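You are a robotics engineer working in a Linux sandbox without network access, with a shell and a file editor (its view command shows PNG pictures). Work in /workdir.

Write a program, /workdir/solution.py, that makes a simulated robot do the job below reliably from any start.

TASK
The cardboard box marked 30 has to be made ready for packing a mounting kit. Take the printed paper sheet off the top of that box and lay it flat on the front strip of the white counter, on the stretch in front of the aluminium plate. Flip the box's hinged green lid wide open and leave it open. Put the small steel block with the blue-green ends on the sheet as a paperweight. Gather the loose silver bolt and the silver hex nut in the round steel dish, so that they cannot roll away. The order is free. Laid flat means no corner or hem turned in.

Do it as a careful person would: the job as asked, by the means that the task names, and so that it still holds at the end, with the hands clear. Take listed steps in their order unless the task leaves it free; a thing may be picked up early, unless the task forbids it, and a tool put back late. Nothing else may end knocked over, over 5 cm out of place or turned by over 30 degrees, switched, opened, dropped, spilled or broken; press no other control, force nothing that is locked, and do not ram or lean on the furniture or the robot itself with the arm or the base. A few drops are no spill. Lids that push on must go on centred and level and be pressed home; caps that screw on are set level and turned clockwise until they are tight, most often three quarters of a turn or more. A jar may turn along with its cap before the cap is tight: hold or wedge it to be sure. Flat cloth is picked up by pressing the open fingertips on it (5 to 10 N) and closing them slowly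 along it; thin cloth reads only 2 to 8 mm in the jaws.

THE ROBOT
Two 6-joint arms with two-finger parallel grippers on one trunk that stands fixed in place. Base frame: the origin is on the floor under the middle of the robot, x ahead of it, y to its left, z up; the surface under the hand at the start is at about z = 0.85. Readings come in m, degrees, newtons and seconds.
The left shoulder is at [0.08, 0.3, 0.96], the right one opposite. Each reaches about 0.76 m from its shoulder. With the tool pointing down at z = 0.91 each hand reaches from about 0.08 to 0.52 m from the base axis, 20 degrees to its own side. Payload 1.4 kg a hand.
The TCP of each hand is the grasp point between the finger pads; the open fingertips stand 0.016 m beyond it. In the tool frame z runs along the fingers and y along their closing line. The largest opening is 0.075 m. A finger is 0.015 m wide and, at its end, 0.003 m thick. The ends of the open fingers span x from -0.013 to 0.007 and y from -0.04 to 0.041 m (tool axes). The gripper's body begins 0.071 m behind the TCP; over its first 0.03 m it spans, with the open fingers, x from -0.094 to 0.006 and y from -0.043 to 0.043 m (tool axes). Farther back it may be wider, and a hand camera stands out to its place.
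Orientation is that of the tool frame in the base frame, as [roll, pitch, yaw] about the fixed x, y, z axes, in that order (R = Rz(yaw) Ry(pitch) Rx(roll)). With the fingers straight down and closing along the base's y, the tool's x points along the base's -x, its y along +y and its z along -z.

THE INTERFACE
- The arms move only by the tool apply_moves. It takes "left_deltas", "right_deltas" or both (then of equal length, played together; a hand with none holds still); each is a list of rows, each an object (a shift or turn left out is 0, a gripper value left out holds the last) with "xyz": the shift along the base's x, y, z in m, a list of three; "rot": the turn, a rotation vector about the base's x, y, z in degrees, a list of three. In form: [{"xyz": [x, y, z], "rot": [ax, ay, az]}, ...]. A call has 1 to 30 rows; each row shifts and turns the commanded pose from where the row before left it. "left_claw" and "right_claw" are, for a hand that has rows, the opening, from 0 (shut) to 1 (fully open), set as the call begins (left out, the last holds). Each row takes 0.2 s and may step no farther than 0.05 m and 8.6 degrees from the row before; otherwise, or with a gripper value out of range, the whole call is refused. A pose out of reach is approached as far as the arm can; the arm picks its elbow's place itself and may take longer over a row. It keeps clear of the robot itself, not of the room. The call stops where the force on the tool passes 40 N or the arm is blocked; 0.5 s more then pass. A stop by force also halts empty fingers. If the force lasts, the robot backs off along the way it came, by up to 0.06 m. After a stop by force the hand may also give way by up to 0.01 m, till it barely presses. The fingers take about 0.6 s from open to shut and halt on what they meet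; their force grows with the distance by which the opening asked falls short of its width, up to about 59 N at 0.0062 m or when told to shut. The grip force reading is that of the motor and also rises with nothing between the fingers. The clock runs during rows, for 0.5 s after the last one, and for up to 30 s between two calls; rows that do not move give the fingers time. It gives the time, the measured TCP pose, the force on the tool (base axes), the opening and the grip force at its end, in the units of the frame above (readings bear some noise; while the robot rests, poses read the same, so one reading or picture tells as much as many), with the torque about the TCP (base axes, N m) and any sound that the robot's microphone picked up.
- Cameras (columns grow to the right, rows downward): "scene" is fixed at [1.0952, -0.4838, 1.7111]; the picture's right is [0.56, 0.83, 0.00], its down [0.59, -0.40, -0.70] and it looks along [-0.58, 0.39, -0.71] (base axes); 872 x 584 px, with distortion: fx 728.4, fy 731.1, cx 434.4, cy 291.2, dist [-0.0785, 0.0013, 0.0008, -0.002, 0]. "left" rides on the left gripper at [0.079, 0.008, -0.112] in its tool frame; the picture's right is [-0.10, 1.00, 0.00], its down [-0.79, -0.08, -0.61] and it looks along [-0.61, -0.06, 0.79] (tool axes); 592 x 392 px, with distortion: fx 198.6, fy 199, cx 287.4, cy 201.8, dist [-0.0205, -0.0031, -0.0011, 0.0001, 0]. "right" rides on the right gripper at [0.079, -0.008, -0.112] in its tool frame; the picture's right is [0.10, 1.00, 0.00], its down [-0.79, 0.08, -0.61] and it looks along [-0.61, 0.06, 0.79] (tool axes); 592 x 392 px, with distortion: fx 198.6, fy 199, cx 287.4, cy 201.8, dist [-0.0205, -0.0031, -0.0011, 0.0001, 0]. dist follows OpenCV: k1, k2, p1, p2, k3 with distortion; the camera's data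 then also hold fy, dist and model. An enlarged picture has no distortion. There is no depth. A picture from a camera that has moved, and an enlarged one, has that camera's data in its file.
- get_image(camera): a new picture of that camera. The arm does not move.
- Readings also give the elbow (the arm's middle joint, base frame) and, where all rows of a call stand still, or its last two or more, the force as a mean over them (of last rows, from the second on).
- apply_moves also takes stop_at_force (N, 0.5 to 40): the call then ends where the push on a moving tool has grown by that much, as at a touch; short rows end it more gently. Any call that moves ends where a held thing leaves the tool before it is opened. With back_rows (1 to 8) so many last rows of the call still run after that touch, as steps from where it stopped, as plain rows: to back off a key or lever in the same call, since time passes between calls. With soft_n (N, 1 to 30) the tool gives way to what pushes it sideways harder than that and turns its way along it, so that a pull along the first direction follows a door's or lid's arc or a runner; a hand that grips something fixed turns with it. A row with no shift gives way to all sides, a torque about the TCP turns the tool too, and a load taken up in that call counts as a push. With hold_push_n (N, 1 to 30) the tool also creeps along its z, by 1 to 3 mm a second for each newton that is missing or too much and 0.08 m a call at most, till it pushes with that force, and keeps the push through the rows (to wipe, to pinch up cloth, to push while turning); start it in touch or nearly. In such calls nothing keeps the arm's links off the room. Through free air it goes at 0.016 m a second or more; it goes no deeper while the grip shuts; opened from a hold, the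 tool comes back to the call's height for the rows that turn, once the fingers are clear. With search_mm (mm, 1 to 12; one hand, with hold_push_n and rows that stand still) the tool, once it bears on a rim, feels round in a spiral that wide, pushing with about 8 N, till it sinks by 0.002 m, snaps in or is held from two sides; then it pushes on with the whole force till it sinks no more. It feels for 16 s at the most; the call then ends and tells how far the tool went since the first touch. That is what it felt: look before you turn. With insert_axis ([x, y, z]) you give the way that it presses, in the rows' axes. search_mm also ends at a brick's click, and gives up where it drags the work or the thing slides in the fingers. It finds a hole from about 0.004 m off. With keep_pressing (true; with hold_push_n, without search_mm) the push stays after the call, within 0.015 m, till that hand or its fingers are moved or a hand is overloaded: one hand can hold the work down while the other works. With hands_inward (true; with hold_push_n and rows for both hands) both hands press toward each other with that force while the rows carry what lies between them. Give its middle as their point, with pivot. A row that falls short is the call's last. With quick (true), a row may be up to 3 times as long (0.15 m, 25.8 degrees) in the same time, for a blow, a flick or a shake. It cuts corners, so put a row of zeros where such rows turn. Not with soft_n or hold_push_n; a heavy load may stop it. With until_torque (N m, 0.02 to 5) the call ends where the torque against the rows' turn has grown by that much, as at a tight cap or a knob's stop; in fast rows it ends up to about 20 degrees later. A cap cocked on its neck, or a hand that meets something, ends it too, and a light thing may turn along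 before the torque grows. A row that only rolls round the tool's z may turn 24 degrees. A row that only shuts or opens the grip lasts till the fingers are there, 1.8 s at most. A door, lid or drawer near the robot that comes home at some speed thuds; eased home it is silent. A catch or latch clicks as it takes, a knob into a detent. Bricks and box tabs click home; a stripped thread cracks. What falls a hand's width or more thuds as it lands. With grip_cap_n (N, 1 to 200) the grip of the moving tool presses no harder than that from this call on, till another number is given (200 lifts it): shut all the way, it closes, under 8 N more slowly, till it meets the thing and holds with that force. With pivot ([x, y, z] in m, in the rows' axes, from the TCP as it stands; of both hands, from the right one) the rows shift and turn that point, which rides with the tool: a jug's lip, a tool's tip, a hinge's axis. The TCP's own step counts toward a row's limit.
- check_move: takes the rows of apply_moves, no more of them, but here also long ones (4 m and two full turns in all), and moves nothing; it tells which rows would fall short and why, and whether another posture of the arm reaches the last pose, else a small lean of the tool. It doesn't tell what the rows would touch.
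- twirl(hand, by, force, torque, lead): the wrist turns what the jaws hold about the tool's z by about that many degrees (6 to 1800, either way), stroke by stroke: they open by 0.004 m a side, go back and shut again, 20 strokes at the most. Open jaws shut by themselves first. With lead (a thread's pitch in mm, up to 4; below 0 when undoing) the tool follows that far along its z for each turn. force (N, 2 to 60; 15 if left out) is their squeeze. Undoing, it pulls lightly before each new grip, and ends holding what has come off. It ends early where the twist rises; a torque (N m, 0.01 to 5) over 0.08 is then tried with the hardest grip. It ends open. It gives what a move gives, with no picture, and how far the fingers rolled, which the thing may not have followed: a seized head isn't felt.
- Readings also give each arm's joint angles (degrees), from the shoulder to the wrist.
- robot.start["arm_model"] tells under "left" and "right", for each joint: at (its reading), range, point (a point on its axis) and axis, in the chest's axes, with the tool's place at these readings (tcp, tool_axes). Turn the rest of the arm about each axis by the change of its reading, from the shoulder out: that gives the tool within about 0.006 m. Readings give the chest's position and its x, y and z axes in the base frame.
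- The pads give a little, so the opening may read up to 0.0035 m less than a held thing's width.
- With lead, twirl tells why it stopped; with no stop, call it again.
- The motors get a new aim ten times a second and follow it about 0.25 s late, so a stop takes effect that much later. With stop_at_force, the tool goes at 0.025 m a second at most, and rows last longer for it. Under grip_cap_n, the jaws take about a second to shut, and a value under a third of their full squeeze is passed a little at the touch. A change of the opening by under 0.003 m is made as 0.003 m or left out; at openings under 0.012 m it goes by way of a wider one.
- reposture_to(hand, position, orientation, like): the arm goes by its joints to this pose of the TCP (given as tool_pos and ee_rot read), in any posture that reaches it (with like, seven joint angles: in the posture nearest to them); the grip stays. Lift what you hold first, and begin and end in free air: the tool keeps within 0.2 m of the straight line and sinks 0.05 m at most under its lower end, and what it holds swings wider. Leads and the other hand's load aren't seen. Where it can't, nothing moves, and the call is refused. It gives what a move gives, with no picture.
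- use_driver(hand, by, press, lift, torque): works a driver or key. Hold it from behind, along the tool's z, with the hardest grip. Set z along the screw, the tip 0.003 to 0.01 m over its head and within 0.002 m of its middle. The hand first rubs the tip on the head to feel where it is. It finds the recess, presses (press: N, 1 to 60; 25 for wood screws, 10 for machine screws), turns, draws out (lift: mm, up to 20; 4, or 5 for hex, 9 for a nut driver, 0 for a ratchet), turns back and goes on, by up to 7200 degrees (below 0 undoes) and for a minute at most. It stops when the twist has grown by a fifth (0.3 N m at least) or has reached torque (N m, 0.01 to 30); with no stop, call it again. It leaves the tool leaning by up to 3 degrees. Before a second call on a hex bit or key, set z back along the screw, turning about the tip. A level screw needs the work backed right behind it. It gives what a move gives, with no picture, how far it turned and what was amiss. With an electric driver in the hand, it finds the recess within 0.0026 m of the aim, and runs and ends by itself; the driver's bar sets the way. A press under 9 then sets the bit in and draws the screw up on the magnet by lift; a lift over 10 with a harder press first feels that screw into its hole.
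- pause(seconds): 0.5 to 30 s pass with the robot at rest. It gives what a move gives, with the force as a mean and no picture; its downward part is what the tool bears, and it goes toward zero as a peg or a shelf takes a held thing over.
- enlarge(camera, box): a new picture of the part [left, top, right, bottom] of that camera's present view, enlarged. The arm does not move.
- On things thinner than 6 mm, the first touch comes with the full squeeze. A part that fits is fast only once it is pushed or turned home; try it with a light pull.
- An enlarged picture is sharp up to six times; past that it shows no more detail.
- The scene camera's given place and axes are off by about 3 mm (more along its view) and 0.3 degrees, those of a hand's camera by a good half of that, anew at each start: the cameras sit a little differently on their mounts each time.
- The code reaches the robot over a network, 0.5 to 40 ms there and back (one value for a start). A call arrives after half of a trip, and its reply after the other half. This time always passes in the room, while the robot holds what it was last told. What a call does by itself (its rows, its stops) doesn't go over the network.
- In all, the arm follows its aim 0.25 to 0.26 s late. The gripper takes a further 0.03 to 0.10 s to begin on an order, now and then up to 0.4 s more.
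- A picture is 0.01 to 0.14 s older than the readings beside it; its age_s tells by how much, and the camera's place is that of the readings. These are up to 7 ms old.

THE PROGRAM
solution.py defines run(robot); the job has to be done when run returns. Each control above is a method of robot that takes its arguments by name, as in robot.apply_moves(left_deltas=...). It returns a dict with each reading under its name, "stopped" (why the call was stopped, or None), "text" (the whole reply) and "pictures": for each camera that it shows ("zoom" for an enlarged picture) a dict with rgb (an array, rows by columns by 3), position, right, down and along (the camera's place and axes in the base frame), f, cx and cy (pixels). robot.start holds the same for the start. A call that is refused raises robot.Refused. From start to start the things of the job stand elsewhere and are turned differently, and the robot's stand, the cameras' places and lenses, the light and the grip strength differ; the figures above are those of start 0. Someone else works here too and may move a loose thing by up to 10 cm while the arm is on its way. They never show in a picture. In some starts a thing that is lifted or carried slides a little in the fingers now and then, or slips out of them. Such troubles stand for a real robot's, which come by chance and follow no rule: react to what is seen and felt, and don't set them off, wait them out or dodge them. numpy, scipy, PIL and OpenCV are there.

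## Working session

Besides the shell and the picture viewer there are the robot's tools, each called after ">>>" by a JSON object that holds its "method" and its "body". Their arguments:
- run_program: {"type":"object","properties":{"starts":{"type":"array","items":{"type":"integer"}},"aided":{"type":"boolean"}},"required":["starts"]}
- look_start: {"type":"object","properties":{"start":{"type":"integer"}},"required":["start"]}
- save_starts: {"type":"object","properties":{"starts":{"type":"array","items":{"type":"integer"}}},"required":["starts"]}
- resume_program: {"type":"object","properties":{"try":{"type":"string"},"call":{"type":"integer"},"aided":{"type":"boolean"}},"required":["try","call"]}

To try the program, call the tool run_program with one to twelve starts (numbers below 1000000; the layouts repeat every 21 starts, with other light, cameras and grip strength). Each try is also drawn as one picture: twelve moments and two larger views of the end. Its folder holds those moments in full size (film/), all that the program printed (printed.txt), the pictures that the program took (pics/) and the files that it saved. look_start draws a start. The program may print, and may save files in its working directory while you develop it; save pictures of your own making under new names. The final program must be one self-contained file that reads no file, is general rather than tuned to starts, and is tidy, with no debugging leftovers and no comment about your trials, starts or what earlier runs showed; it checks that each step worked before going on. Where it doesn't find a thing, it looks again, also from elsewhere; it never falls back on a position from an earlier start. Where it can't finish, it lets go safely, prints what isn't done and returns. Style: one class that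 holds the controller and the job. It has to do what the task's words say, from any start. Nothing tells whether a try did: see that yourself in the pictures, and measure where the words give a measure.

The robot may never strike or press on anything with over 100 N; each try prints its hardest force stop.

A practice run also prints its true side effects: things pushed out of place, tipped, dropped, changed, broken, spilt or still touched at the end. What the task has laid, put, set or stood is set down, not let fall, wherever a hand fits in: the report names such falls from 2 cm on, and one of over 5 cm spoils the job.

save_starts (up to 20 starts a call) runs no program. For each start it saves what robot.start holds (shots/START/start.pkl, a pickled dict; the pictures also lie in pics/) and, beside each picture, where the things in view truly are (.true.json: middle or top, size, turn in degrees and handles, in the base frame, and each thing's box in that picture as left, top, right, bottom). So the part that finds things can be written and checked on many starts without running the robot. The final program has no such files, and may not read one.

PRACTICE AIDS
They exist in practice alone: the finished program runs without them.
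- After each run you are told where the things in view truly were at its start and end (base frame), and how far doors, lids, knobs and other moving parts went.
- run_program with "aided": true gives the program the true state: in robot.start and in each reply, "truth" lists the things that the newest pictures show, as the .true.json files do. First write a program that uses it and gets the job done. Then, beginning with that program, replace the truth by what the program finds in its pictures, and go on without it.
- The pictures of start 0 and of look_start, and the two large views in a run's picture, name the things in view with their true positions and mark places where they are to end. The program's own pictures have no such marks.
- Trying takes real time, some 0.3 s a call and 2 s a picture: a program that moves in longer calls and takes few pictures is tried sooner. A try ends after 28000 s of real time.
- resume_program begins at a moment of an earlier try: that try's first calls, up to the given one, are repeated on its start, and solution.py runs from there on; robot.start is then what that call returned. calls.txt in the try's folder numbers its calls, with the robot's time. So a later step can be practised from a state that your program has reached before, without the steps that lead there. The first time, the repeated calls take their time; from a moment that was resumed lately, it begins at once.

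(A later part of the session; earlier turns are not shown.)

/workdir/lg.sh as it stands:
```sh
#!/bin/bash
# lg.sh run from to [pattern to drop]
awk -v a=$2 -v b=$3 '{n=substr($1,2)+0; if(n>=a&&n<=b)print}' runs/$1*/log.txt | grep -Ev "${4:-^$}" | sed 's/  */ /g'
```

```bash
cd /workdir && ./lg.sh 024_start16 48 78 | sed 's/ rot.*op/ op/' | cut -c1-120; echo; ./lg.sh 024_start16 378 393 | cut -c1-130; echo; ./lg.sh 024_start8 412 426 | cut -c1-130
```

```text
#48 glimpse scene nut 0.015 0.94 [462 58 850] 0 | true ('[462 57 854]', 0.0)
#49 glimpse scene nut 0.015 0.95 [461 58 850] 0 | true ('[462 57 854]', 0.0)
#49 grasp nut right [456 57 867] tilt 25 lean 0 yaw -165
#50 travel r aim [456 57 937] at 456.0 56.6 940.4 op 45.2 F [-7 -8 -2]
#51 pick r aim [456 57 897] at 456.3 56.0 890.5 op 45.2 F [10 10 2]
#52 glimpse right nut 0.04 0.80 [476 64 850] 0 | true ('[462 57 854]', 0.0)
#53 pick r aim [471 63 875] at 470.0 66.0 883.9 op 45.2 F [1 0 2]
#54 touch r aim [471 63 871] at 470.4 65.3 879.2 op 45.2 F [0 0 2]
#55 touch r aim [471 63 867] at 469.5 64.5 872.3 op 45.2 F [1 2 0]
#56 touch r aim [471 63 863] at 469.8 64.3 871.0 op 45.2 F [3 4 2]
#57 touch r aim [471 63 859] at 469.8 64.5 870.8 op 45.2 F [1 2 5]
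#58 glimpse right nut 0.04 0.95 [464 59 850] 0 | true ('[462 57 854]', 0.0)
#59 pick r aim [461 57 897] at 459.4 57.1 891.3 op 45.2 F [10 10 2]
#60 glimpse right nut 0.04 0.87 [475 65 850] 0 | true ('[462 57 854]', 0.0)
#61 pick r aim [472 63 875] at 471.2 65.7 883.5 op 45.2 F [2 2 2]
#62 touch r aim [472 63 871] at 471.1 65.3 878.5 op 45.2 F [1 0 1]
#63 touch r aim [472 63 867] at 471.0 65.3 874.0 op 45.2 F [-2 -1 1]
#64 touch r aim [472 63 863] at 471.5 65.3 870.3 op 45.2 F [1 2 1]
#65 touch r aim [472 63 859] at 471.6 65.2 867.0 op 45.2 F [1 2 2]
#66 touch r aim [472 63 855] at 471.6 65.3 866.8 op 45.2 F [4 5 7]
#67 touch r aim [472 63 851] at 471.4 65.2 866.5 op 45.2 F [-4 -2 4]
#68 glimpse right nut 0.04 0.94 [464 59 850] 0 | true ('[462 57 854]', 0.0)
#69 pick r aim [460 55 897] at 459.7 54.4 890.7 op 45.2 F [8 8 0]
#70 glimpse right nut 0.04 0.89 [473 63 850] 0 | true ('[462 57 854]', 0.0)
#71 pick r aim [469 59 875] at 468.5 61.2 883.8 op 45.2 F [1 0 2]
#72 touch r aim [469 59 871] at 468.5 61.4 879.6 op 45.2 F [-1 1 2]
#73 touch r aim [469 59 867] at 468.0 60.2 872.2 op 45.2 F [2 2 1]
#74 touch r aim [469 59 863] at 468.4 60.7 870.2 op 45.2 F [0 2 1]
#75 touch r aim [469 59 859] at 467.9 60.4 866.8 op 45.2 F [2 2 3]
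#76 touch r aim [469 59 855] at 467.9 60.5 866.7 op 45.2 F [4 6 6]
#77 touch r aim [469 59 851] at 467.8 60.4 866.7 op 45.2 F [5 5 7]
#78 glimpse right nut 0.04 0.94 [465 60 850] 0 | true ('[462 57 854]', 0.0)

#378 align left 0.80 dz [3] [ 0.7 -0.7 -0. ] box [699 99] 0.8 | true ('[695 96]', 0.0) -0.0
#379 lid 0 true (-0.0, '[751 96 918]')
#380 catch_lid l aim [589 101 922] at 591.9 105.3 930.0 rot [-0.4 -0.5 -0.3] op 0.0 F [-1 0 3]
#381 align left 0.75 dz [2] [ 1.2 -0.2 -0. ] box [700 95] 0.2 | true ('[695 96]', 0.0) -0.0
#382 settle l aim [618 98 909] at 617.5 101.5 914.2 rot [-0.3 -0.4 0.1] op 0.0 F [-6 3 3]
#383 settle l aim [619 95 903] at 618.8 99.8 905.9 rot [ 0. 0.2 -0. ] op 0.0 F [-5 2 1]
#384 settle l aim [618 93 907] at 618.3 98.6 906.2 rot [ 0. 0.2 -0.1] op 0.0 F [-2 1 -1]
#385 settle l aim [618 93 910] at 618.2 97.9 905.5 rot [ 0.2 0.5 -0.1] op 0.0 F [ 1 0 -2]
#386 settle l aim [618 94 915] at 618.5 98.7 906.1 rot [ 0.4 0.7 -0. ] op 0.0 F [ 2 -1 -3]
#387 settle l aim [618 93 918] at 618.4 98.2 911.5 rot [ 0.2 0.6 -0.1] op 0.0 F [ 1 0 -3]
#389 catch_lid l aim [673 94 1008] at 671.3 96.4 1005.5 rot [-0.3 0.2 0.1] op 0.0 F [ 0 0 -1]
#390 catch_lid l aim [598 98 1005] at 601.0 101.2 1003.4 rot [-0. -0. -0.3] op 0.0 F [ 4 -1 -1]
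#391 see_lid l aim [589 98 972] at 589.8 103.0 981.1 rot [-0. -1. 0.4] op 0.0 F [-5 4 -1]
#392 align left 0.80 dz [3] [ 0.7 -0.8 0. ] box [698 95] 0.5 | true ('[695 96]', 0.0) -0.0
#393 lid 0 true (-0.0, '[751 96 918]')
#393 Starting a step afresh: the fingertips did not catch the lid.

#412 see_lid r aim [589 -102 972] at 589.9 -101.0 983.7 rot [ 0.4 -0.3 -0.1] op 0.0 F [-1 -1 3]
#413 align right 0.80 dz [8] [-0.2 -1. 0. ] box [703 -107] -0.4 | true ('[695 -105]', 0.0) -0.0
#414 lid 0 true (-0.0, '[751 -105 918]')
#415 catch_lid r aim [593 -109 922] at 594.8 -106.3 931.4 rot [ 0.5 -0.3 0.7] op 0.0 F [-2 -1 3]
#416 align right 0.71 dz [4] [-0.1 -0.6 0. ] box [703 -106] -0.4 | true ('[695 -105]', 0.0) -0.0
#417 settle r aim [622 -109 909] at 621.6 -109.5 917.3 rot [ 0.3 -0.5 -0.2] op 0.0 F [-4 -2 2]
#418 settle r aim [622 -108 899] at 621.1 -109.1 902.3 rot [-0.2 0.5 -0.2] op 0.0 F [-4 -1 2]
#419 settle r aim [622 -107 907] at 621.7 -108.3 902.2 rot [-0.4 0.8 -0.2] op 0.0 F [-1 0 -2]
#420 settle r aim [622 -107 916] at 621.7 -107.2 910.4 rot [-0.2 0.7 -0.1] op 0.0 F [ 4 1 -4]
#422 catch_lid r aim [677 -109 1006] at 676.2 -109.2 1006.1 rot [ 0.1 0.3 -0.3] op 0.0 F [-7 -3 -1]
#423 catch_lid r aim [601 -108 1005] at 605.0 -109.7 1005.9 rot [-0.5 -0. 0.1] op 0.0 F [ 2 0 -1]
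#424 see_lid r aim [592 -108 972] at 593.8 -110.2 983.3 rot [ 0.1 -1. -0.6] op 0.0 F [-1 -2 1]
#425 align right 0.78 dz [8] [-0.3 -1. 0. ] box [708 -103] 0.1 | true ('[701 -104]', 0.0) 0.0
#426 lid 0 true (0.0, '[756 -104 918]')
#426 Starting a step afresh: the fingertips did not catch the lid.
```

```bash
cd /workdir && wc -l job.py && sed -n 1,330p job.py
```

```text
955 job.py
"""Make the box marked 30 ready for packing: bolt and nut into the dish, sheet onto the counter,
lid wide open, block onto the sheet.

Poses are 4 x 4 matrices in the base frame, in metres; angles are in degrees. A thing's own x axis
points away from the robot when it stands square to it.
"""
from contextlib import suppress
from functools import partial
from types import SimpleNamespace

import cv2
import numpy as np
from scipy import ndimage
from scipy.spatial.transform import Rotation

HANDS = ("left", "right")
SIDE = {"left": 1, "right": -1}
MOTORS = [0, 1, 3, 4, 5, 6]
TRIES = 5

AHEAD, LEFT, UP = np.eye(3)
FULL = 0.075
TIP = np.array([0.0, 0.0, 0.016])
PINCH = np.array([0.0, 0.0, 0.012])

COUNTER = 0.85
DISH_FLOOR, RIM = 0.864, 0.892
BOX_TOP = 0.917
BOX_DEPTH = 0.111
SHEET_DEPTH, SHEET_WIDTH = 0.107, 0.165
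OVERHANG, BITE = 0.038, 0.02
# The part of the counter's front strip that lies before the plate: least and greatest x and y, from the box's first place.
STRETCH = np.array([[-0.365, -0.215], [-0.115, 0.1]])
AJAR, WIDE_OPEN = 25, 147


# ---------------------------------------------------------------------------------------- geometry

def turn(axis, degrees):
    """Rotation matrices about an axis."""
    cross, angles = np.cross(np.eye(3), axis), np.radians(degrees)[..., None, None]
    return np.eye(3) + np.sin(angles) * cross + (1 - np.cos(angles)) * (cross @ cross)


def attitude(yaw, pitch, roll=0.0, lean=0.0):
    """Tool axes: fingers pitched from straight down toward the bearing yaw, leant sideways, and rolled."""
    return turn(UP, yaw) @ turn(AHEAD, lean) @ turn(-LEFT, pitch) @ np.diag([-1, 1, -1]) @ turn(UP, roll)


def frame(place=(0, 0, 0), axes=np.eye(3), anchor=(0, 0, 0)):
    """Poses with these axes whose own point anchor lies at place."""
    origin = place - axes @ anchor
    pose = np.zeros(origin.shape[:-1] + (4, 4))
    pose[..., :3, :3], pose[..., :3, 3], pose[..., 3, 3] = axes, origin, 1
    return pose


def moved(pose, shift=(0, 0, 0), spin=np.eye(3)):
    """Poses shifted along the base's axes and turned on the spot."""
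    return frame(pose[..., :3, 3] + shift, spin @ pose[..., :3, :3])


def outside(pose, points):
    """Points of a pose's own frame, in the base frame."""
    return np.asarray(points) @ pose[:3, :3].T + pose[:3, 3]


def spread(poses, points):
    """The same points of many poses' own frames, in the base frame."""
    return points @ np.swapaxes(poses[..., :3, :3], -1, -2) + poses[..., None, :3, 3]


def inside(pose, points):
    """Points of the base frame, in a pose's own frame."""
    return (np.asarray(points) - pose[:3, 3]) @ pose[:3, :3]


def heading(pose):
    return np.degrees(np.arctan2(pose[1, 0], pose[0, 0]))


def apart(pose, other):
    """The level distance between two poses."""
    return np.linalg.norm(pose[:2, 3] - other[:2, 3])


def lattice(*ranges):
    """All combinations of the given values, one to a row."""
    return np.stack(np.meshgrid(*ranges, indexing="ij"), -1).reshape(-1, len(ranges)).astype(float)


def fingers(opening):
    """Points on the two fingers, in the tool frame."""
    across, through, back = lattice(np.linspace(0, 1, 4), [0, 1], [0, 0.1, 0.25, 0.5, 0.75, 1]).T
    finger = np.column_stack([0.005 - across * (0.011 + 0.083 * back ** 1.2),
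                              opening / 2 + through * (0.003 + 0.02 * back), TIP[2] - 0.081 * back])
    return finger, finger * [1, -1, 1]


def standing(places, axes, opening):
    """Tool poses that pinch at these places, with the lowest fingertip as high as they are."""
    lowest = ((np.vstack(fingers(opening)) - PINCH) @ axes[..., 2, :, None]).min(-2)
    return frame(places - lowest * UP, axes, PINCH)


CIRCLE = turn(UP, np.arange(0, 360, 15))[:, :, 0]
PALM = lattice(np.linspace(-0.094, 0.006, 5), np.linspace(-0.043, 0.043, 4), [-0.071, -0.1])
HAND_CAMERA = np.vstack([lattice([0.096], [-0.03, 0.03], [-0.099]), lattice([0.06, 0.11], [-0.03, 0.03], [-0.12])])
WRIST = np.vstack([0.042 * CIRCLE[::3] + [-0.044, 0, z] for z in (-0.14, -0.19)])


# ---------------------------------------------------------------------------- what things look like

def artwork(width, height, bars, discs=()):
    """Log brightness of a printed face, a pixel to the millimetre, from bars and discs of some darkness."""
    ink = np.zeros((4 * height, 4 * width), np.float32)
    for left, top, right, bottom, darkness in bars:
        ink[round(4 * top):round(4 * bottom), round(4 * left):round(4 * right)] = darkness
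    for column, row, radius, darkness in discs:
        cv2.circle(ink, (round(4 * column), round(4 * row)), round(4 * radius), darkness, -1)
    return np.log(1 - cv2.resize(ink, (width, height), interpolation=cv2.INTER_AREA))


SHEET_PRINT = artwork(165, 107, [
    (8.5, 8, 35.5, 13.5, .36), (38.5, 8, 52.5, 13.5, .36), (55.5, 8, 80.5, 13.5, .36), (83, 8, 106.5, 13.5, .36),
    (121.5, 9, 156.5, 13, .2), (8.5, 19.75, 157, 20.5, .7), (8.5, 91.5, 121, 95, .15),
    (13.25, 38.25, 77, 49.25, .7), (23.25, 49, 67.25, 67.75, .7), (13.75, 38.75, 76.5, 48.75, .08),
    (23.75, 48, 66.75, 67.25, .08), (34.25, 49.75, 56.25, 67.75, .7), (34.75, 50.25, 55.75, 68, 0),
    (37, 52.5, 53.5, 76, .65), (12, 75.75, 78, 76.5, .7), (11, 76.5, 77, 80, .1),
    (110, 28.5, 140, 32.5, .3), (110, 34, 143.5, 38, .3), (110, 46.5, 147, 50.5, .3),
    (110, 52.5, 144.5, 56.5, .3), (110, 65, 149, 69, .3), (110, 71, 155, 75, .3)],
    [(102.5, 33.2, 4.5, .55), (102.5, 51.5, 4.5, .55), (102.5, 69.7, 4.5, .55)])
FRONT_PRINT = artwork(168, 61, [
    (0, 0, 45.5, 61, .6), (45.5, 0, 47.5, 61, .2), (13.5, 9, 33.5, 16, .45), (9, 27, 37.5, 44.5, .15),
    (9, 30.5, 18, 41, .45), (22, 27, 24, 44.5, .6), (28, 30.5, 34, 41, .6), (56, 12.5, 93, 20.5, .27),
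    (97, 12.5, 132, 20.5, .27), (55.5, 26.5, 132.5, 31, .12), (56, 45.5, 104.5, 51.5, .15),
    (121, 38, 161.5, 56.5, -.08), (123.5, 39, 157.5, 52, .25), (125, 52, 156, 55, .15)])
LID_PRINT = artwork(180, 123, [(6, 6, 174, 117, .6), (45, 68, 135, 78, .35), (49, 88.5, 131, 93.5, .45)],
                    [(90, 38.5, 17, .15), (90, 38.5, 15.75, .6), (85.5, 38.5, 5, .25), (94.5, 38.5, 5, .25)])
BOX_FRONT = frame([-BOX_DEPTH / 2, 0, -0.0305], turn(LEFT, -90))

# The height of a part's middle; its convex pieces, bare and blue-green; the yaws in which it looks different;
# the width at which it is gripped, and the opening with which the fingers come down round it.
PARTS = {
    "nut": SimpleNamespace(
        middle=0.004, bare=[np.vstack([0.0086 * CIRCLE + z * UP for z in (-0.004, 0.004)])], teal=[],
        yaws=[0], width=0.017, opening=0.045),
    "bolt": SimpleNamespace(
        middle=0.007, bare=[lattice([-0.029, 0.022], [-0.004, 0.004], [-0.004, 0.003]),
                            lattice([0.022, 0.029], [-0.0075, 0.0075], [-0.005, 0.008])], teal=[],
        yaws=range(0, 360, 5), width=0.010, opening=0.04),
    "block": SimpleNamespace(
        middle=0.010, bare=[lattice([-0.0165, 0.0165], [-0.0235, 0.0235], [-0.002, 0.009])],
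        teal=[lattice([0.0165 * end, 0.0235 * end], [-0.016, 0.016], [-0.009, 0.007]) for end in (-1, 1)],
        yaws=range(0, 180, 4), width=0.047, opening=FULL),
}
# Half the length, half the width and the height of what the hands have to keep clear of.
BULK = {"nut": (0.009, 0.009, 0.008), "bolt": (0.029, 0.008, 0.017), "block": (0.025, 0.024, 0.019),
        "box": (BOX_DEPTH / 2, 0.084, BOX_TOP - COUNTER)}
SHEET_CORNERS = lattice([-SHEET_DEPTH / 2, SHEET_DEPTH / 2], [-SHEET_WIDTH / 2, SHEET_WIDTH / 2], [0])
OUTLINES = {"box": lattice([-BOX_DEPTH / 2, BOX_DEPTH / 2], [-0.084, 0.084], [COUNTER - BOX_TOP, 0.002]),
            "dish": np.vstack([0.074 * CIRCLE, 0.066 * CIRCLE + (COUNTER - RIM) * UP])}


# ------------------------------------------------------------------------------------------- vision

def ranked(finds):
    """Pairs of a score and a pose, best first."""
    return sorted(finds, key=lambda each: -each[0])


def lens(picture):
    """The 3 x 4 projection of a picture."""
    inner = [[picture["f"], 0, picture["cx"]], [0, picture["f"], picture["cy"]], [0, 0, 1]]
    axes = np.array([picture["right"], picture["down"], picture["along"]])
    return inner @ np.column_stack([axes, -axes @ picture["position"]])


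def project(projection, points):
    spots = np.asarray(points) @ projection[:, :3].T + projection[:, 3]
    return spots[..., :2] / np.maximum(spots[..., 2:], 1e-3)


def develop(rgb, projection, hidden):
    """A view: brightness, sharp edges and tint of a picture, each blank where it is hidden."""
    rgb = rgb.astype(np.float32) + 10
    grey = np.log(rgb.mean(2))
    bright = grey >= np.percentile(grey, 70)
    relief = np.exp((grey - np.median(grey[bright])) / 2)
    relief = cv2.GaussianBlur(relief, (0, 0), 0.8) - cv2.GaussianBlur(relief, (0, 0), 4)
    steps = [250 * cv2.Sobel(relief, -1, *order) for order in ((1, 0), (0, 1))]
    floor = max(13, 4 * np.median(np.hypot(*steps)[bright]))
    edges = np.float32(cv2.Canny(*np.int16(steps), floor, 2 * floor, L2gradient=True) > 0)
    edges = np.minimum(1, 2.5 * cv2.GaussianBlur(edges, (0, 0), 0.7))
    tint = np.log(cv2.GaussianBlur(rgb, (0, 0), 1) / np.median(rgb[bright], 0))
    grey[hidden] = edges[hidden] = tint[hidden] = np.nan
    return SimpleNamespace(grey=grey, edges=edges, tint=tint, projection=projection,
                           eye=-np.linalg.solve(projection[:, :3], projection[:, 3]))


def rectify(image, view, pose, shape, grain):
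    """The x-y plane of a pose as a picture with x up and y to the left; NaN where it is not seen."""
    rows, columns = shape
    grid = grain * np.array([[0, -1, (rows - 1) / 2], [-1, 0, (columns - 1) / 2], [0, 0, 0], [0, 0, 1 / grain]])
    return cv2.warpPerspective(image, view.projection @ pose @ grid, (columns, rows),
                               flags=cv2.INTER_LINEAR | cv2.WARP_INVERSE_MAP, borderValue=[np.nan] * 3)


def peak(scores, pose, grain):
    """The highest score in a rectified map round a pose, and the pose at which it lies."""
    offset = (np.array(scores.shape) - 1) / 2 - np.unravel_index(scores.argmax(), scores.shape)
    return scores.max(), pose @ frame([*(grain * offset), 0])


def slopes(image, blur, cap=0.25):
    """Smoothed gradients, capped so that no single strong edge rules."""
    steps = np.dstack([cv2.Sobel(image, -1, *order, ksize=1) for order in ((1, 0), (0, 1))])
    steps = cv2.GaussianBlur(np.nan_to_num(steps, copy=False), (0, 0), blur)
    return steps / np.sqrt(np.square(steps).sum(2, keepdims=True) + np.float32(cap / blur) ** 2)


def fit(view, faces, doubt, rounds):
    """How well faces(parameters), pairs of a print and its pose, can be made to match a view, and by what parameters."""
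    random, doubt = np.random.default_rng(0), np.array(doubt, float)
    mean, scatter = 0 * doubt, np.diag(doubt ** 2)

    def likeness(parameters):
        seen = [slopes(rectify(view.grey, view, pose, art.shape, 0.001), blur) for art, pose in faces(parameters)]
        return np.mean([np.vdot(a, b) / np.sqrt(np.vdot(a, a) * np.vdot(b, b) + 1e-6) for a, b in zip(seen, models)])

    for blur in np.geomspace(5, 1.2, rounds):
        models = [slopes(art, blur) for art, _ in faces(mean)]
        tries = random.multivariate_normal(mean, scatter, 20 * len(doubt))
        scores = [likeness(each) - 0.002 * np.sum((each / doubt) ** 2) for each in tries]
        best = tries[np.argsort(scores)[-len(tries) // 6:]]
        scatter = 0.3 * scatter + 0.7 * (best - mean).T @ (best - mean) / len(best)
        mean = best.mean(0)
    return likeness(mean), mean


def spot_print(view, art, centre, radius):
    """Score and pose of a print that lies level near a centre."""
    model = slopes(cv2.resize(art, None, fx=0.5, fy=0.5, interpolation=cv2.INTER_AREA), 1.5)
    shape, found = np.add(model.shape[:2], 2 * int(radius / 0.002)), []
    for level in frame(centre, turn(UP, np.arange(0, 360, 6))):
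        seen = slopes(rectify(view.grey, view, level, shape, 0.002), 1.5) + np.float32(0.03)
        found.append(peak(cv2.matchTemplate(seen, model, cv2.TM_CCORR_NORMED), level, 0.002))
    rough = ranked(found)[0][1]

    def placed(change):
        return moved(rough, [*change[:2], 0], turn(UP, change[2]))

    score, change = fit(view, lambda change: [(art, placed(change))], [0.002, 0.002, 2], 8)
    return score, placed(change)


def spot_rim(view, centre, radius, scales):
    """Score and pose of the dish's round rim near a centre."""
    level, span = frame([*centre[:2], RIM]), 2 * int(radius / 0.0015) + 121
    steps = slopes(rectify(view.grey, view, level, (span, span), 0.0015), 0.7, 0.06) @ [1, 1j]
    seen = np.float32(np.dstack([(steps ** 2).real, (steps ** 2).imag]))
    offsets, found = np.add.outer(1j * np.arange(-60, 61), np.arange(-60, 61)), []
    for scale in scales:
        ring = np.exp(2j * np.angle(offsets) - (np.abs(offsets) - 49 * scale) ** 2 / 2)
        model = np.float32(np.dstack([ring.real, ring.imag]) / np.abs(ring).sum())
        found.append(peak(cv2.matchTemplate(seen, model, cv2.TM_CCORR), level, 0.0015))
    return ranked(found)[0]


def spot_part(view, kind, centre, radius, scales):
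    """Scores and poses, best first, of what has a part's shape and colours and lies on plain ground near a centre."""
    part, grain = PARTS[kind], 0.001 if radius < 0.1 else 0.0015
    level = frame(centre + part.middle * UP)
    size = 2 * int((1.5 * BULK[kind][0] + 0.014) / grain) + 1
    span = 2 * int(radius / grain) + size
    edges = np.nan_to_num(rectify(view.edges, view, level, (2 * span, 2 * span), grain / 2)) > 0.4
    edges = cv2.morphologyEx(np.uint8(edges), cv2.MORPH_CLOSE, np.ones((round(0.007 / grain) | 1,) * 2))
    gaps = ndimage.label(1 - edges)[0]
    solid = edges | (np.bincount(gaps.ravel())[gaps] * (grain / 2) ** 2 < 4 * BULK[kind][0] * BULK[kind][1])
    tint = np.nan_to_num(rectify(view.tint, view, level, (span, span), grain))
    seen = np.dstack([cv2.resize(np.float32(solid), (span, span), interpolation=cv2.INTER_AREA),
                      np.clip((tint[..., 1:].min(2) - tint[..., 0] - 0.25) / 0.2, 0, 1)])

    eye, tried, maps = view.eye - level[:3, 3], lattice(part.yaws, scales), []
    for yaw, scale in tried:
        pieces = [(scale * piece @ turn(UP, yaw).T - eye, 1 + (index >= len(part.bare)))
                  for index, piece in enumerate(part.bare + part.teal)]
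        drawn = np.zeros((size, size), np.uint8)
        for rays, colour in sorted(pieces, key=lambda each: -np.linalg.norm(each[0].mean(0)[:2])):
            pixels = size // 2 - (eye - rays * eye[2] / rays[:, 2:])[:, 1::-1] / grain
            cv2.fillConvexPoly(drawn, cv2.convexHull(np.int32(8 * pixels + 0.5)), colour, shift=3)
        away = grain * cv2.distanceTransform(np.uint8(drawn == 0), cv2.DIST_L2, 3)
        whole, bare, teal, border = (area / max(area.sum(), 1) for area in (
            drawn > 0, drawn == 1, drawn == 2, (away > grain) & (away < 0.008)))
        model = np.dstack([(whole - 1.5 * border) * (0.25 if part.teal else 1), teal - 0.5 * bare - 2 * border])
        maps.append(cv2.matchTemplate(seen, np.float32(model), cv2.TM_CCORR))
    scores, choices = np.max(maps, 0), np.argmax(maps, 0)
    peaks = np.argwhere((scores == ndimage.maximum_filter(scores, size // 2)) & (scores > 0.2))
    return ranked((scores[row, column], frame(centre + grain * np.array([len(scores) // 2 - row, len(scores) // 2 - column, 0]),
                                              turn(UP, tried[choices[row, column], 0]))) for row, column in peaks)


def hinged(box, angle):
    """The lid's pose at an angle: origin on the hinge, free edge along -x, outer side along z."""
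    return box @ frame([BOX_DEPTH / 2, 0, 0], turn(LEFT, angle))


def lid_angle(view, box):
    """How far the lid stands open, by where its green outside, its brown inside and its white flap show."""
    red, green, blue = np.moveaxis(view.tint, 2, 0)
    looks = (green - red > 0.2) & (green - blue > -0.03), red - blue > 0.1, (green > -0.4) & (np.abs(red - blue) < 0.1)
    votes = [np.where(np.isnan(red), 0, 2 * each - 1) for each in looks]

    def support(angle):
        lid, drawn = hinged(box, angle), np.zeros(red.shape, np.uint8)
        eye, flap = inside(lid, view.eye), min(0.02, BOX_DEPTH * np.radians(angle))
        for corners, colour in ((lattice([-BOX_DEPTH, 0], [-0.08, 0.08], [0]), 1 if eye[2] > 0 else 2),
                                (lattice([-BOX_DEPTH], [-0.08, 0.08], [-flap, 0]), 3 if eye[0] < -BOX_DEPTH else 2)):
            cv2.fillConvexPoly(drawn, cv2.convexHull(np.int32(project(view.projection, outside(lid, corners)))), colour)
        return sum(each[drawn == colour].sum() for colour, each in enumerate(votes, 1))

    return max(range(0, 166, 3), key=support)


# ------------------------------------------------------------------------------------------ the job

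class Job:
    """The controller and the job. A step that goes wrong raises RuntimeError and is begun afresh."""

    def __init__(self, robot):
```

```bash
cd /workdir && sed -n 330,660p job.py
```

```text
    def __init__(self, robot):
        self.robot = robot
        self.now = dict(robot.start)
        self.error = {hand: np.eye(4) for hand in HANDS}
        self.aim = {hand: self.pose(hand) for hand in HANDS}
        self.opening = dict.fromkeys(HANDS, FULL)
        self.mount = {hand: lens(robot.start["pictures"][hand]) @ self.pose(hand) for hand in HANDS}
        self.busy = set(HANDS)
        self.held = {}
        self.things = {}
        self.blanks = {kind: [] for kind in PARTS}
        self.lost = set()
        self.lid = self.attempt = 0
        self.bench = None

    # --- arms

    def reading(self, hand):
        axes = Rotation.from_euler("xyz", self.now[hand + "_ee_rot"], degrees=True).as_matrix()
        return frame(np.array(self.now[hand + "_tool_pos"]), axes)

    def pose(self, hand):
        """Where the tool is: its reading, corrected by what has been seen and felt."""
        return moved(self.reading(hand), self.error[hand][:3, 3], self.error[hand][:3, :3])

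    def correct(self, hand, shift, spin=np.eye(3)):
        self.error[hand] = moved(self.error[hand], shift, spin)
        self.aim[hand] = moved(self.aim[hand], shift, spin)

    def forward(self, hand, joints):
        """Tool poses and Jacobians for rows of joint angles."""
        model, chest = self.robot.start["arm_model"][hand], np.array(self.now["chest position"])
        spin, shift, points, axes = np.tile(np.eye(3), (len(joints), 1, 1)), 0, [], []
        for angles, motor in zip(joints.T, MOTORS):
            point, axis = model["point"][motor] + chest, np.array(model["axis"][motor])
            points.append(spin @ point + shift)
            axes.append(spin @ axis)
            spin = spin @ turn(axis, angles - model["at"][motor])
            shift = points[-1] - spin @ point
        place, points, axes = spin @ (model["tcp"] + chest) + shift, np.stack(points, 1), np.stack(axes, 1)
        jacobian = np.concatenate([np.cross(axes, place[:, None] - points), 0.2 * axes], 2).transpose(0, 2, 1)
        return frame(place, spin @ Rotation.from_matrix(np.transpose(model["tool_axes"])).as_matrix()), jacobian

    def inverse(self, hand, poses):
        """Joint angles for rows of tool poses, and which of them are within easy reach."""
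        limits = np.array(self.robot.start["arm_model"][hand]["range"])[MOTORS].T
        low, high = limits + [[5, 5, 30, 5, 10, 5], [-5, -5, -15, -5, -10, -5]]
        joints = np.tile([0.0, 30.0, 90.0, 20.0, 90.0, 0.0], (len(poses), 1))
        for _ in range(20):
            reached, jacobian = self.forward(hand, joints)
            twist = Rotation.from_matrix(poses[:, :3, :3] @ reached[:, :3, :3].transpose(0, 2, 1)).as_rotvec()
            error = np.hstack([(poses - reached)[:, :3, 3], 0.2 * twist])
            flipped = jacobian.transpose(0, 2, 1)
            step = np.degrees(flipped @ np.linalg.solve(jacobian @ flipped + 1e-4 * np.eye(6), error[..., None]))[..., 0]
            joints = np.clip(joints + step / np.maximum(1, np.abs(step).max(1, keepdims=True) / 25), low, high)
        return joints, np.linalg.norm(error, axis=1) < 1e-3

    def follow(self, hand, poses, step=0.02, opening=None):
        """Lead the commanded pose through poses, at most step to a row."""
        rows, last = [], self.aim[hand]
        for pose in poses:
            shift = (pose - last)[:3, 3]
            twist = Rotation.from_matrix(pose[:3, :3] @ last[:3, :3].T).as_rotvec(degrees=True)
            count = int(np.ceil(max(np.linalg.norm(shift) / step, np.linalg.norm(twist) / min(8, 400 * step), 1e-6)))
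            rows += [{"xyz": (shift / count).tolist(), "rot": (twist @ self.error[hand][:3, :3] / count).tolist()}] * count
            last = pose
        self.opening[hand] = self.opening[hand] if opening is None else opening
        self.busy.add(hand)
        for first in range(0, len(rows), 30):
            reply = self.robot.apply_moves(**{hand + "_deltas": rows[first:first + 30],
                                              hand + "_claw": self.opening[hand] / FULL})
            self.now.update(reply)
            if reply["stopped"] or "out of reach" in reply["text"]:
                self.aim[hand] = self.pose(hand)
                raise RuntimeError(f"the {hand} hand was stopped ({reply['stopped'] or 'out of reach'})")
        self.aim[hand] = last

    def nudge(self, hand, shift, step=0.01):
        self.follow(hand, [moved(self.aim[hand], shift)], step)

    def grip(self, hand, opening):
        """Set the fingers and return the width at which they come to rest."""
        self.follow(hand, [self.aim[hand]] * 4, opening=opening)
        return self.now[hand + "_opening"]

    def settle(self, hand, pose, within=0.002, step=0.015):
        """Go to a pose through free air and make up for the sag and friction of the joints."""
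        self.follow(hand, [pose], step)
        for _ in range(5):
            error = (pose - self.pose(hand))[:3, 3]
            if np.linalg.norm(error) < within or np.linalg.norm((self.aim[hand] - pose)[:3, 3] + error) > 0.025:
                break
            self.nudge(hand, 1.2 * error)

    def touch(self, hand, depth, slant=0 * UP):
        """Lower the hand, with some slant, until it sinks no more; by depth at the most."""
        heights = [self.pose(hand)[2, 3]]
        while len(heights) < 4 or heights[-3] - heights[-1] > 0.0018:
            if heights[0] - heights[-1] > depth:
                raise RuntimeError(f"the {hand} hand felt nothing under it")
            self.nudge(hand, 0.004 * (slant - UP))
            heights.append(self.pose(hand)[2, 3])

    # --- keeping clear of things

    def relief(self, points, skip):
        """The height of what stands on the counter at these points, with sloping skirts for safety."""
        shapes = []
        for kind, pose in self.things.items():
            x, y, _ = np.moveaxis(np.abs(inside(pose, points)), -1, 0)
            if kind == "dish":
                shapes.append((np.abs(np.hypot(x, y) - 0.067) - 0.008, RIM - COUNTER))
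            elif kind in BULK and kind not in skip:
                top = BOX_TOP if kind == "box" else pose[2, 3] + BULK[kind][2]
                shapes.append((np.maximum(x - BULK[kind][0], y - BULK[kind][1]), top - COUNTER))
        if self.bench is not None and "box" not in skip:
            # The plate and the laptops begin abreast of the box's front; the tool rack stands to its right.
            x, y, _ = np.moveaxis(inside(self.bench, points), -1, 0)
            shapes += [(-0.06 - x, 0.015), (np.maximum(-0.02 - x, y + 0.125), 0.25)]
        return np.max([0 * points[..., 0]] + [height * np.clip(1 - away / 0.012, 0, 1) for away, height in shapes], 0)

    def room(self, poses, opening, skip=(), load=0.0):
        """How far the hand clears everything but the counter under its fingers and its load, of that radius."""
        body = np.vstack([PALM, HAND_CAMERA, WRIST, *fingers(opening)])
        points = np.concatenate([spread(poses, body), (poses @ [*TIP, 1])[..., None, :3] + load * CIRCLE], -2)
        ground = self.relief(points, skip)
        bare = (ground == 0) & (np.arange(ground.shape[-1]) >= len(PALM) + len(HAND_CAMERA) + len(WRIST))
        return np.where(bare, 1, points[..., 2] - COUNTER - ground).min(-1)

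    def rate(self, hand, ways, opening, skip=(), load=0.0):
        """A cost for each of some options; ways holds a row of poses for every stage that they pass."""
        ways = np.array(ways)
        joints, reachable = self.inverse(hand, ways.reshape(-1, 4, 4))
        reachable = reachable.reshape(ways.shape[:2]).all(0)
        stretch = np.maximum(0, 50 - joints[:, 2].reshape(ways.shape[:2]).min(0))
        costs = np.where(reachable, 0.6 * stretch, np.inf)
        room = self.room(ways[:, reachable], opening, skip, load).min(0)
        costs[reachable] += np.where(room < -0.02, np.inf, 2000 * np.maximum(0, 0.018 - room))
        return costs

    def travel(self, hand, goal, opening=None, margin=0.03):
        """Go to a pose by the joints, rising over whatever is in the way."""
        start, end = self.inverse(hand, np.array([self.aim[hand], goal]))[0]
        shares = np.linspace(0, 1, int(np.abs(end - start).max() / 3) + 2)[:, None]
        path = self.forward(hand, start + shares * (end - start))[0]
        held = [self.held[hand]] if hand in self.held else []
        load = BULK[held[0]][0] if held else 0
        lifts = np.clip(margin - self.room(path, self.opening[hand], held, load), 0, 0.1)
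        self.follow(hand, [*moved(path, np.outer(ndimage.maximum_filter1d(lifts, 3), UP)), goal], 0.04, opening)

    def withdraw(self):
        """Set down whatever is held, and take the hands out of the way and out of the picture."""
        for hand in sorted(self.busy):
            if hand in self.held:
                kind = self.held.pop(hand)
                if kind in PARTS and self.now[hand + "_opening"] > 0.003:
                    self.touch(hand, 0.12)
                self.grip(hand, min(FULL, self.now[hand + "_opening"] + 0.015))
            free = moved(self.aim[hand], 0.025 * UP)
            with suppress(RuntimeError):
                self.follow(hand, [free, free @ frame([0, 0, -0.05])])
            self.travel(hand, frame([0.27, 0.36 * SIDE[hand], 1.03], attitude(16 * SIDE[hand], 25)))
            self.correct(hand, -self.error[hand][:3, 3], self.error[hand][:3, :3].T)
            self.busy.remove(hand)

    # --- looking

    def look(self, camera, point, radius, screens=()):
        """A view of what lies within radius of a point; blank behind the camera's own hand and these convex screens."""
        wide = self.robot.start["pictures"][camera]
        size = np.array(wide["rgb"].shape[1::-1])
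        projection = self.mount[camera] @ np.linalg.inv(self.pose(camera)) if camera in HANDS else lens(wide)
        share = np.clip(2 * radius * wide["f"] / max(projection[2] @ [*point, 1], 0.01) / size[1], 1 / 6, 1)
        corner = np.clip(project(projection, point) - share * size / 2, 0, (1 - share) * size)
        box = [int(value) for value in (*corner, *(corner + share * size))]
        picture = self.robot.enlarge(camera=camera, box=box)["pictures"]["zoom"]
        projection, hidden = lens(picture), np.zeros(picture["rgb"].shape[:2], np.uint8)
        if camera in HANDS:
            projection = projection @ self.reading(camera) @ np.linalg.inv(self.pose(camera))
            screens = [*screens, *(outside(self.pose(camera), piece) for piece in (*fingers(self.now[camera + "_opening"]), PALM))]
        for screen in screens:
            padded = (screen[:, None] + 0.003 * lattice(*[(-1, 1)] * 3)).reshape(-1, 3)
            if (padded @ projection[2, :3] + projection[2, 3]).min() > 0.005:
                cv2.fillConvexPoly(hidden, cv2.convexHull(np.int32(project(projection, padded))), 1)
        return develop(picture["rgb"], projection, hidden > 0)

    def glimpse(self, camera, kind, centre, radius):
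        """Scores and poses, best first, of what looks like a thing within radius of a centre."""
        centre = np.array([*centre[:2], {"dish": RIM, "sheet": COUNTER, "box": BOX_TOP}.get(kind, centre[2])])
        if kind in PARTS:
            screened = [other for other in OUTLINES if other in self.things and (centre[2] < DISH_FLOOR or other != "dish")]
            screens = [outside(self.things[other], OUTLINES[other]) for other in screened if camera == "scene"]
            view = self.look(camera, centre + 0.007 * UP, radius + 0.025, screens)
            return spot_part(view, kind, centre, radius, [0.86, 0.93, 1, 1.08, 1.16] if camera in HANDS else [1])
        view = self.look(camera, centre, radius + 0.08)
        if kind == "dish":
            return [spot_rim(view, centre, radius, np.arange(0.84, 1.17, 0.02) if camera in HANDS else [1])]
        if kind == "box":
            return ranked(spot_print(view, art, centre, radius) for art in (SHEET_PRINT, LID_PRINT))
        return ranked(spot_print(view, SHEET_PRINT, [*centre[:2], z + 0.001], radius) for z in (COUNTER, BOX_TOP))

    def sight(self, camera, kind, centre, radius):
        """Look closely for a thing; note where it is and tell whether it was seen."""
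        for score, pose in self.glimpse(camera, kind, centre, radius)[:1]:
            if score > 0.45:
                self.things[kind] = pose
                return True
        return False

    def lookouts(self, kind):
        """Cameras, places and radii to search with; a hand is taken to its lookout before it is named."""
        middle = np.array([*(self.bench[:2, 3] if self.bench is not None else (0.65, 0)), COUNTER])
        middle -= {"box": 0, "sheet": 0.13}.get(kind, 0.17) * AHEAD
        for lanes in ((0.08, -0.2, 0.36), (-0.48, 0.64)) if kind in PARTS else ([0], [-0.28], [0.28], [-0.56], [0.56]):
            yield "scene", [middle + y * LEFT for y in lanes], 0.19
        centres = [middle + y * LEFT for y in (-0.1, -0.3, -0.5, 0.1, 0.3, 0.5)]
        if kind in self.lost:
            centres.append(np.array([*self.things["dish"][:2, 3], DISH_FLOOR]))
        for centre in centres:
            hand = "left" if centre[1] > 0 else "right"
            if self.busy - {hand}:
                self.withdraw()
            self.travel(hand, frame(np.array([min(centre[0], 0.5), centre[1], 0.98]), attitude(self.bearing(hand, centre), 30)))
            yield hand, [centre], 0.05 if centre[2] > COUNTER else 0.13

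    def credible(self, kind, finds):
        """Finds, best first, with less trust in those on other parts, among the gear or where a hand found nothing."""
        def doubt(pose):
            if kind not in PARTS:
                return 0
            taken = any(apart(pose, self.things[other]) < 0.015 for other in PARTS if other != kind and other in self.things)
            depth = inside(self.bench, pose[:3, 3])[0]
            return 0.3 * taken + 0.15 * (not -0.34 < depth < -0.075) + 0.1 * sum(apart(pose, spot) < 0.02 for spot in self.blanks[kind])

        return ranked((score - doubt(pose), pose) for score, pose in finds)

    def find(self, kind):
        """Look for a thing where it was last seen, then all along the counter, then from above it."""
        if kind in self.things and self.sight("scene", kind, self.things[kind][:3, 3], 0.03):
            return self.things[kind]
        self.things.pop(kind, None)
        for camera, centres, radius in self.lookouts(kind):
            rough = self.credible(kind, [each for centre in centres for each in self.glimpse(camera, kind, centre, radius)])
            close = [each for score, pose in rough[:3] if score > max(0.2, rough[0][0] - 0.2)
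                     for each in self.glimpse(camera, kind, pose[:3, 3], 0.015)[:1]]
            for score, pose in self.credible(kind, close)[:1]:
                if score > 0.45:
                    self.things[kind] = pose
                    self.withdraw()
                    return pose
        raise RuntimeError(f"the {kind} is nowhere to be seen")

    def align(self, hand, kinds=("box",)):
        """Match a hand's view to the prints of the box and what lies on it: correct their place, and the hand's height and tilt."""
        pose, front = self.pose(hand), self.things["box"] @ BOX_FRONT
        view = self.look(hand, outside(self.things["box"], [-0.05, 0.015 * SIDE[hand], -0.02]), 0.11)
        prints = [(FRONT_PRINT, front) if kind == "box" else (SHEET_PRINT, self.things[kind]) for kind in kinds]

        def changes(parameters):
            x, y, yaw, z, roll, pitch = parameters
            return moved(front, [x, y, 0], turn(UP, yaw)) @ np.linalg.inv(front), z * UP, turn(AHEAD, roll) @ turn(LEFT, pitch)

        def faces(parameters):
            slide, *error = changes(parameters)
            warp = pose @ np.linalg.inv(moved(pose, *error)) @ slide
            return [(art, warp @ face) for art, face in prints]

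        score, parameters = fit(view, faces, [0.012, 0.012, 3, 0.008, 2, 2], 24)
        if score < 0.4:
            raise RuntimeError("the box is not where it was")
        slide, *error = changes(parameters)
        self.correct(hand, *error)
        self.things.update({kind: slide @ self.things[kind] for kind in kinds})

    # --- picking and placing

    def bearing(self, hand, places):
        """The direction in which places lie from a shoulder."""
        offset = places - np.add(self.robot.start["arm_model"][hand]["point"][0], self.now["chest position"])
        return np.degrees(np.arctan2(offset[..., 1], offset[..., 0]))

    def plan_drops(self, hand, kind, grasps, goals):
        """For each grasp, the cost and pose of the best way to set the part down; goals: x, y, z, cost."""
        index, goal, twist = lattice(range(len(grasps)), range(len(goals)), (0, -25, 25)).astype(int).T
        places = goals[goal, :3]
        swing = turn(UP, self.bearing(hand, places) - self.bearing(hand, grasps[index, :3, 3]) + twist)
        drops = standing(places, swing @ grasps[index, :3, :3], PARTS[kind].width)
        costs = self.rate(hand, [drops, moved(drops, 0.06 * UP)], PARTS[kind].width + 0.012, [kind], BULK[kind][0])
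        costs = (costs + goals[goal, 3] + 0.1 * np.abs(twist)).reshape(len(grasps), -1)
        return costs.min(1), drops.reshape(len(grasps), -1, 4, 4)[range(len(grasps)), costs.argmin(1)]

    def plan_grasp(self, kind, goals):
        """The hand and pose with which a part is best picked up and taken to one of the goals."""
        thing, opening = self.things[kind], PARTS[kind].opening
        yaws = {"nut": range(0, 360, 15), "bolt": np.add.outer((0, 180), range(-24, 25, 12)).ravel(),
                "block": range(0, 360, 90)}[kind]
        yaw, pitch, lean = lattice(yaws, range(0, 45, 5), range(-30, 31, 10) if kind == "bolt" else [0]).T
        grasps = standing(thing[:3, 3], attitude(heading(thing) + yaw, pitch, 0, lean), opening)
        askew = np.abs((yaw + 90) % 180 - 90) * {"nut": 0, "bolt": 0.7, "block": 0.2}[kind]
        plans = []
        for hand in HANDS:
            costs = self.rate(hand, [grasps, moved(grasps, 0.07 * UP), moved(grasps, 0.015 * AHEAD)], opening, [kind])
            costs += pitch + 1.2 * np.abs(lean) + askew
            costs += 0.05 * np.abs((heading(thing) + yaw - self.bearing(hand, thing[:3, 3]) + 180) % 360 - 180)
            options = [index for index in np.argsort(costs)[:40] if costs[index] < np.inf]
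            if options:
                costs = costs[options] + self.plan_drops(hand, kind, grasps[options], goals)[0]
                plans.append((costs.min(), hand, grasps[options[costs.argmin()]]))
        if not plans or min(plans)[0] == np.inf:
            raise RuntimeError(f"no hand can take the {kind} to its place")
        return min(plans)[1:]

    def pick(self, kind, goals):
        """Pick a part up so that it can be taken to one of the goals; return the hand that holds it."""
        hand, grasp = self.plan_grasp(kind, goals)
        part, planned = PARTS[kind], self.things[kind]

        def aim_again():
            """The grasp as the hand's camera sees it, and what the hand misses it by, along and across the fingers."""
            if not self.sight(hand, kind, self.things[kind][:3, 3], 0.04):
                self.blanks[kind].append(planned)
                del self.things[kind]
                raise RuntimeError(f"the {kind} is not where it was")
            period = 90 if kind == "block" else 180
            twist = (kind != "nut") * ((heading(self.things[kind]) - heading(planned) + period / 2) % period - period / 2)
            if abs(twist) > 20 or apart(planned, self.things[kind]) > 0.05:
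                raise RuntimeError(f"the {kind} has been moved")
            goal = standing(self.things[kind][:3, 3], turn(UP, twist) @ grasp[:3, :3], part.opening)
            return goal, np.abs((goal - self.pose(hand))[:3, 3] @ turn(UP, heading(goal)))[:2]

        self.travel(hand, moved(grasp, 0.07 * UP), part.opening)
```

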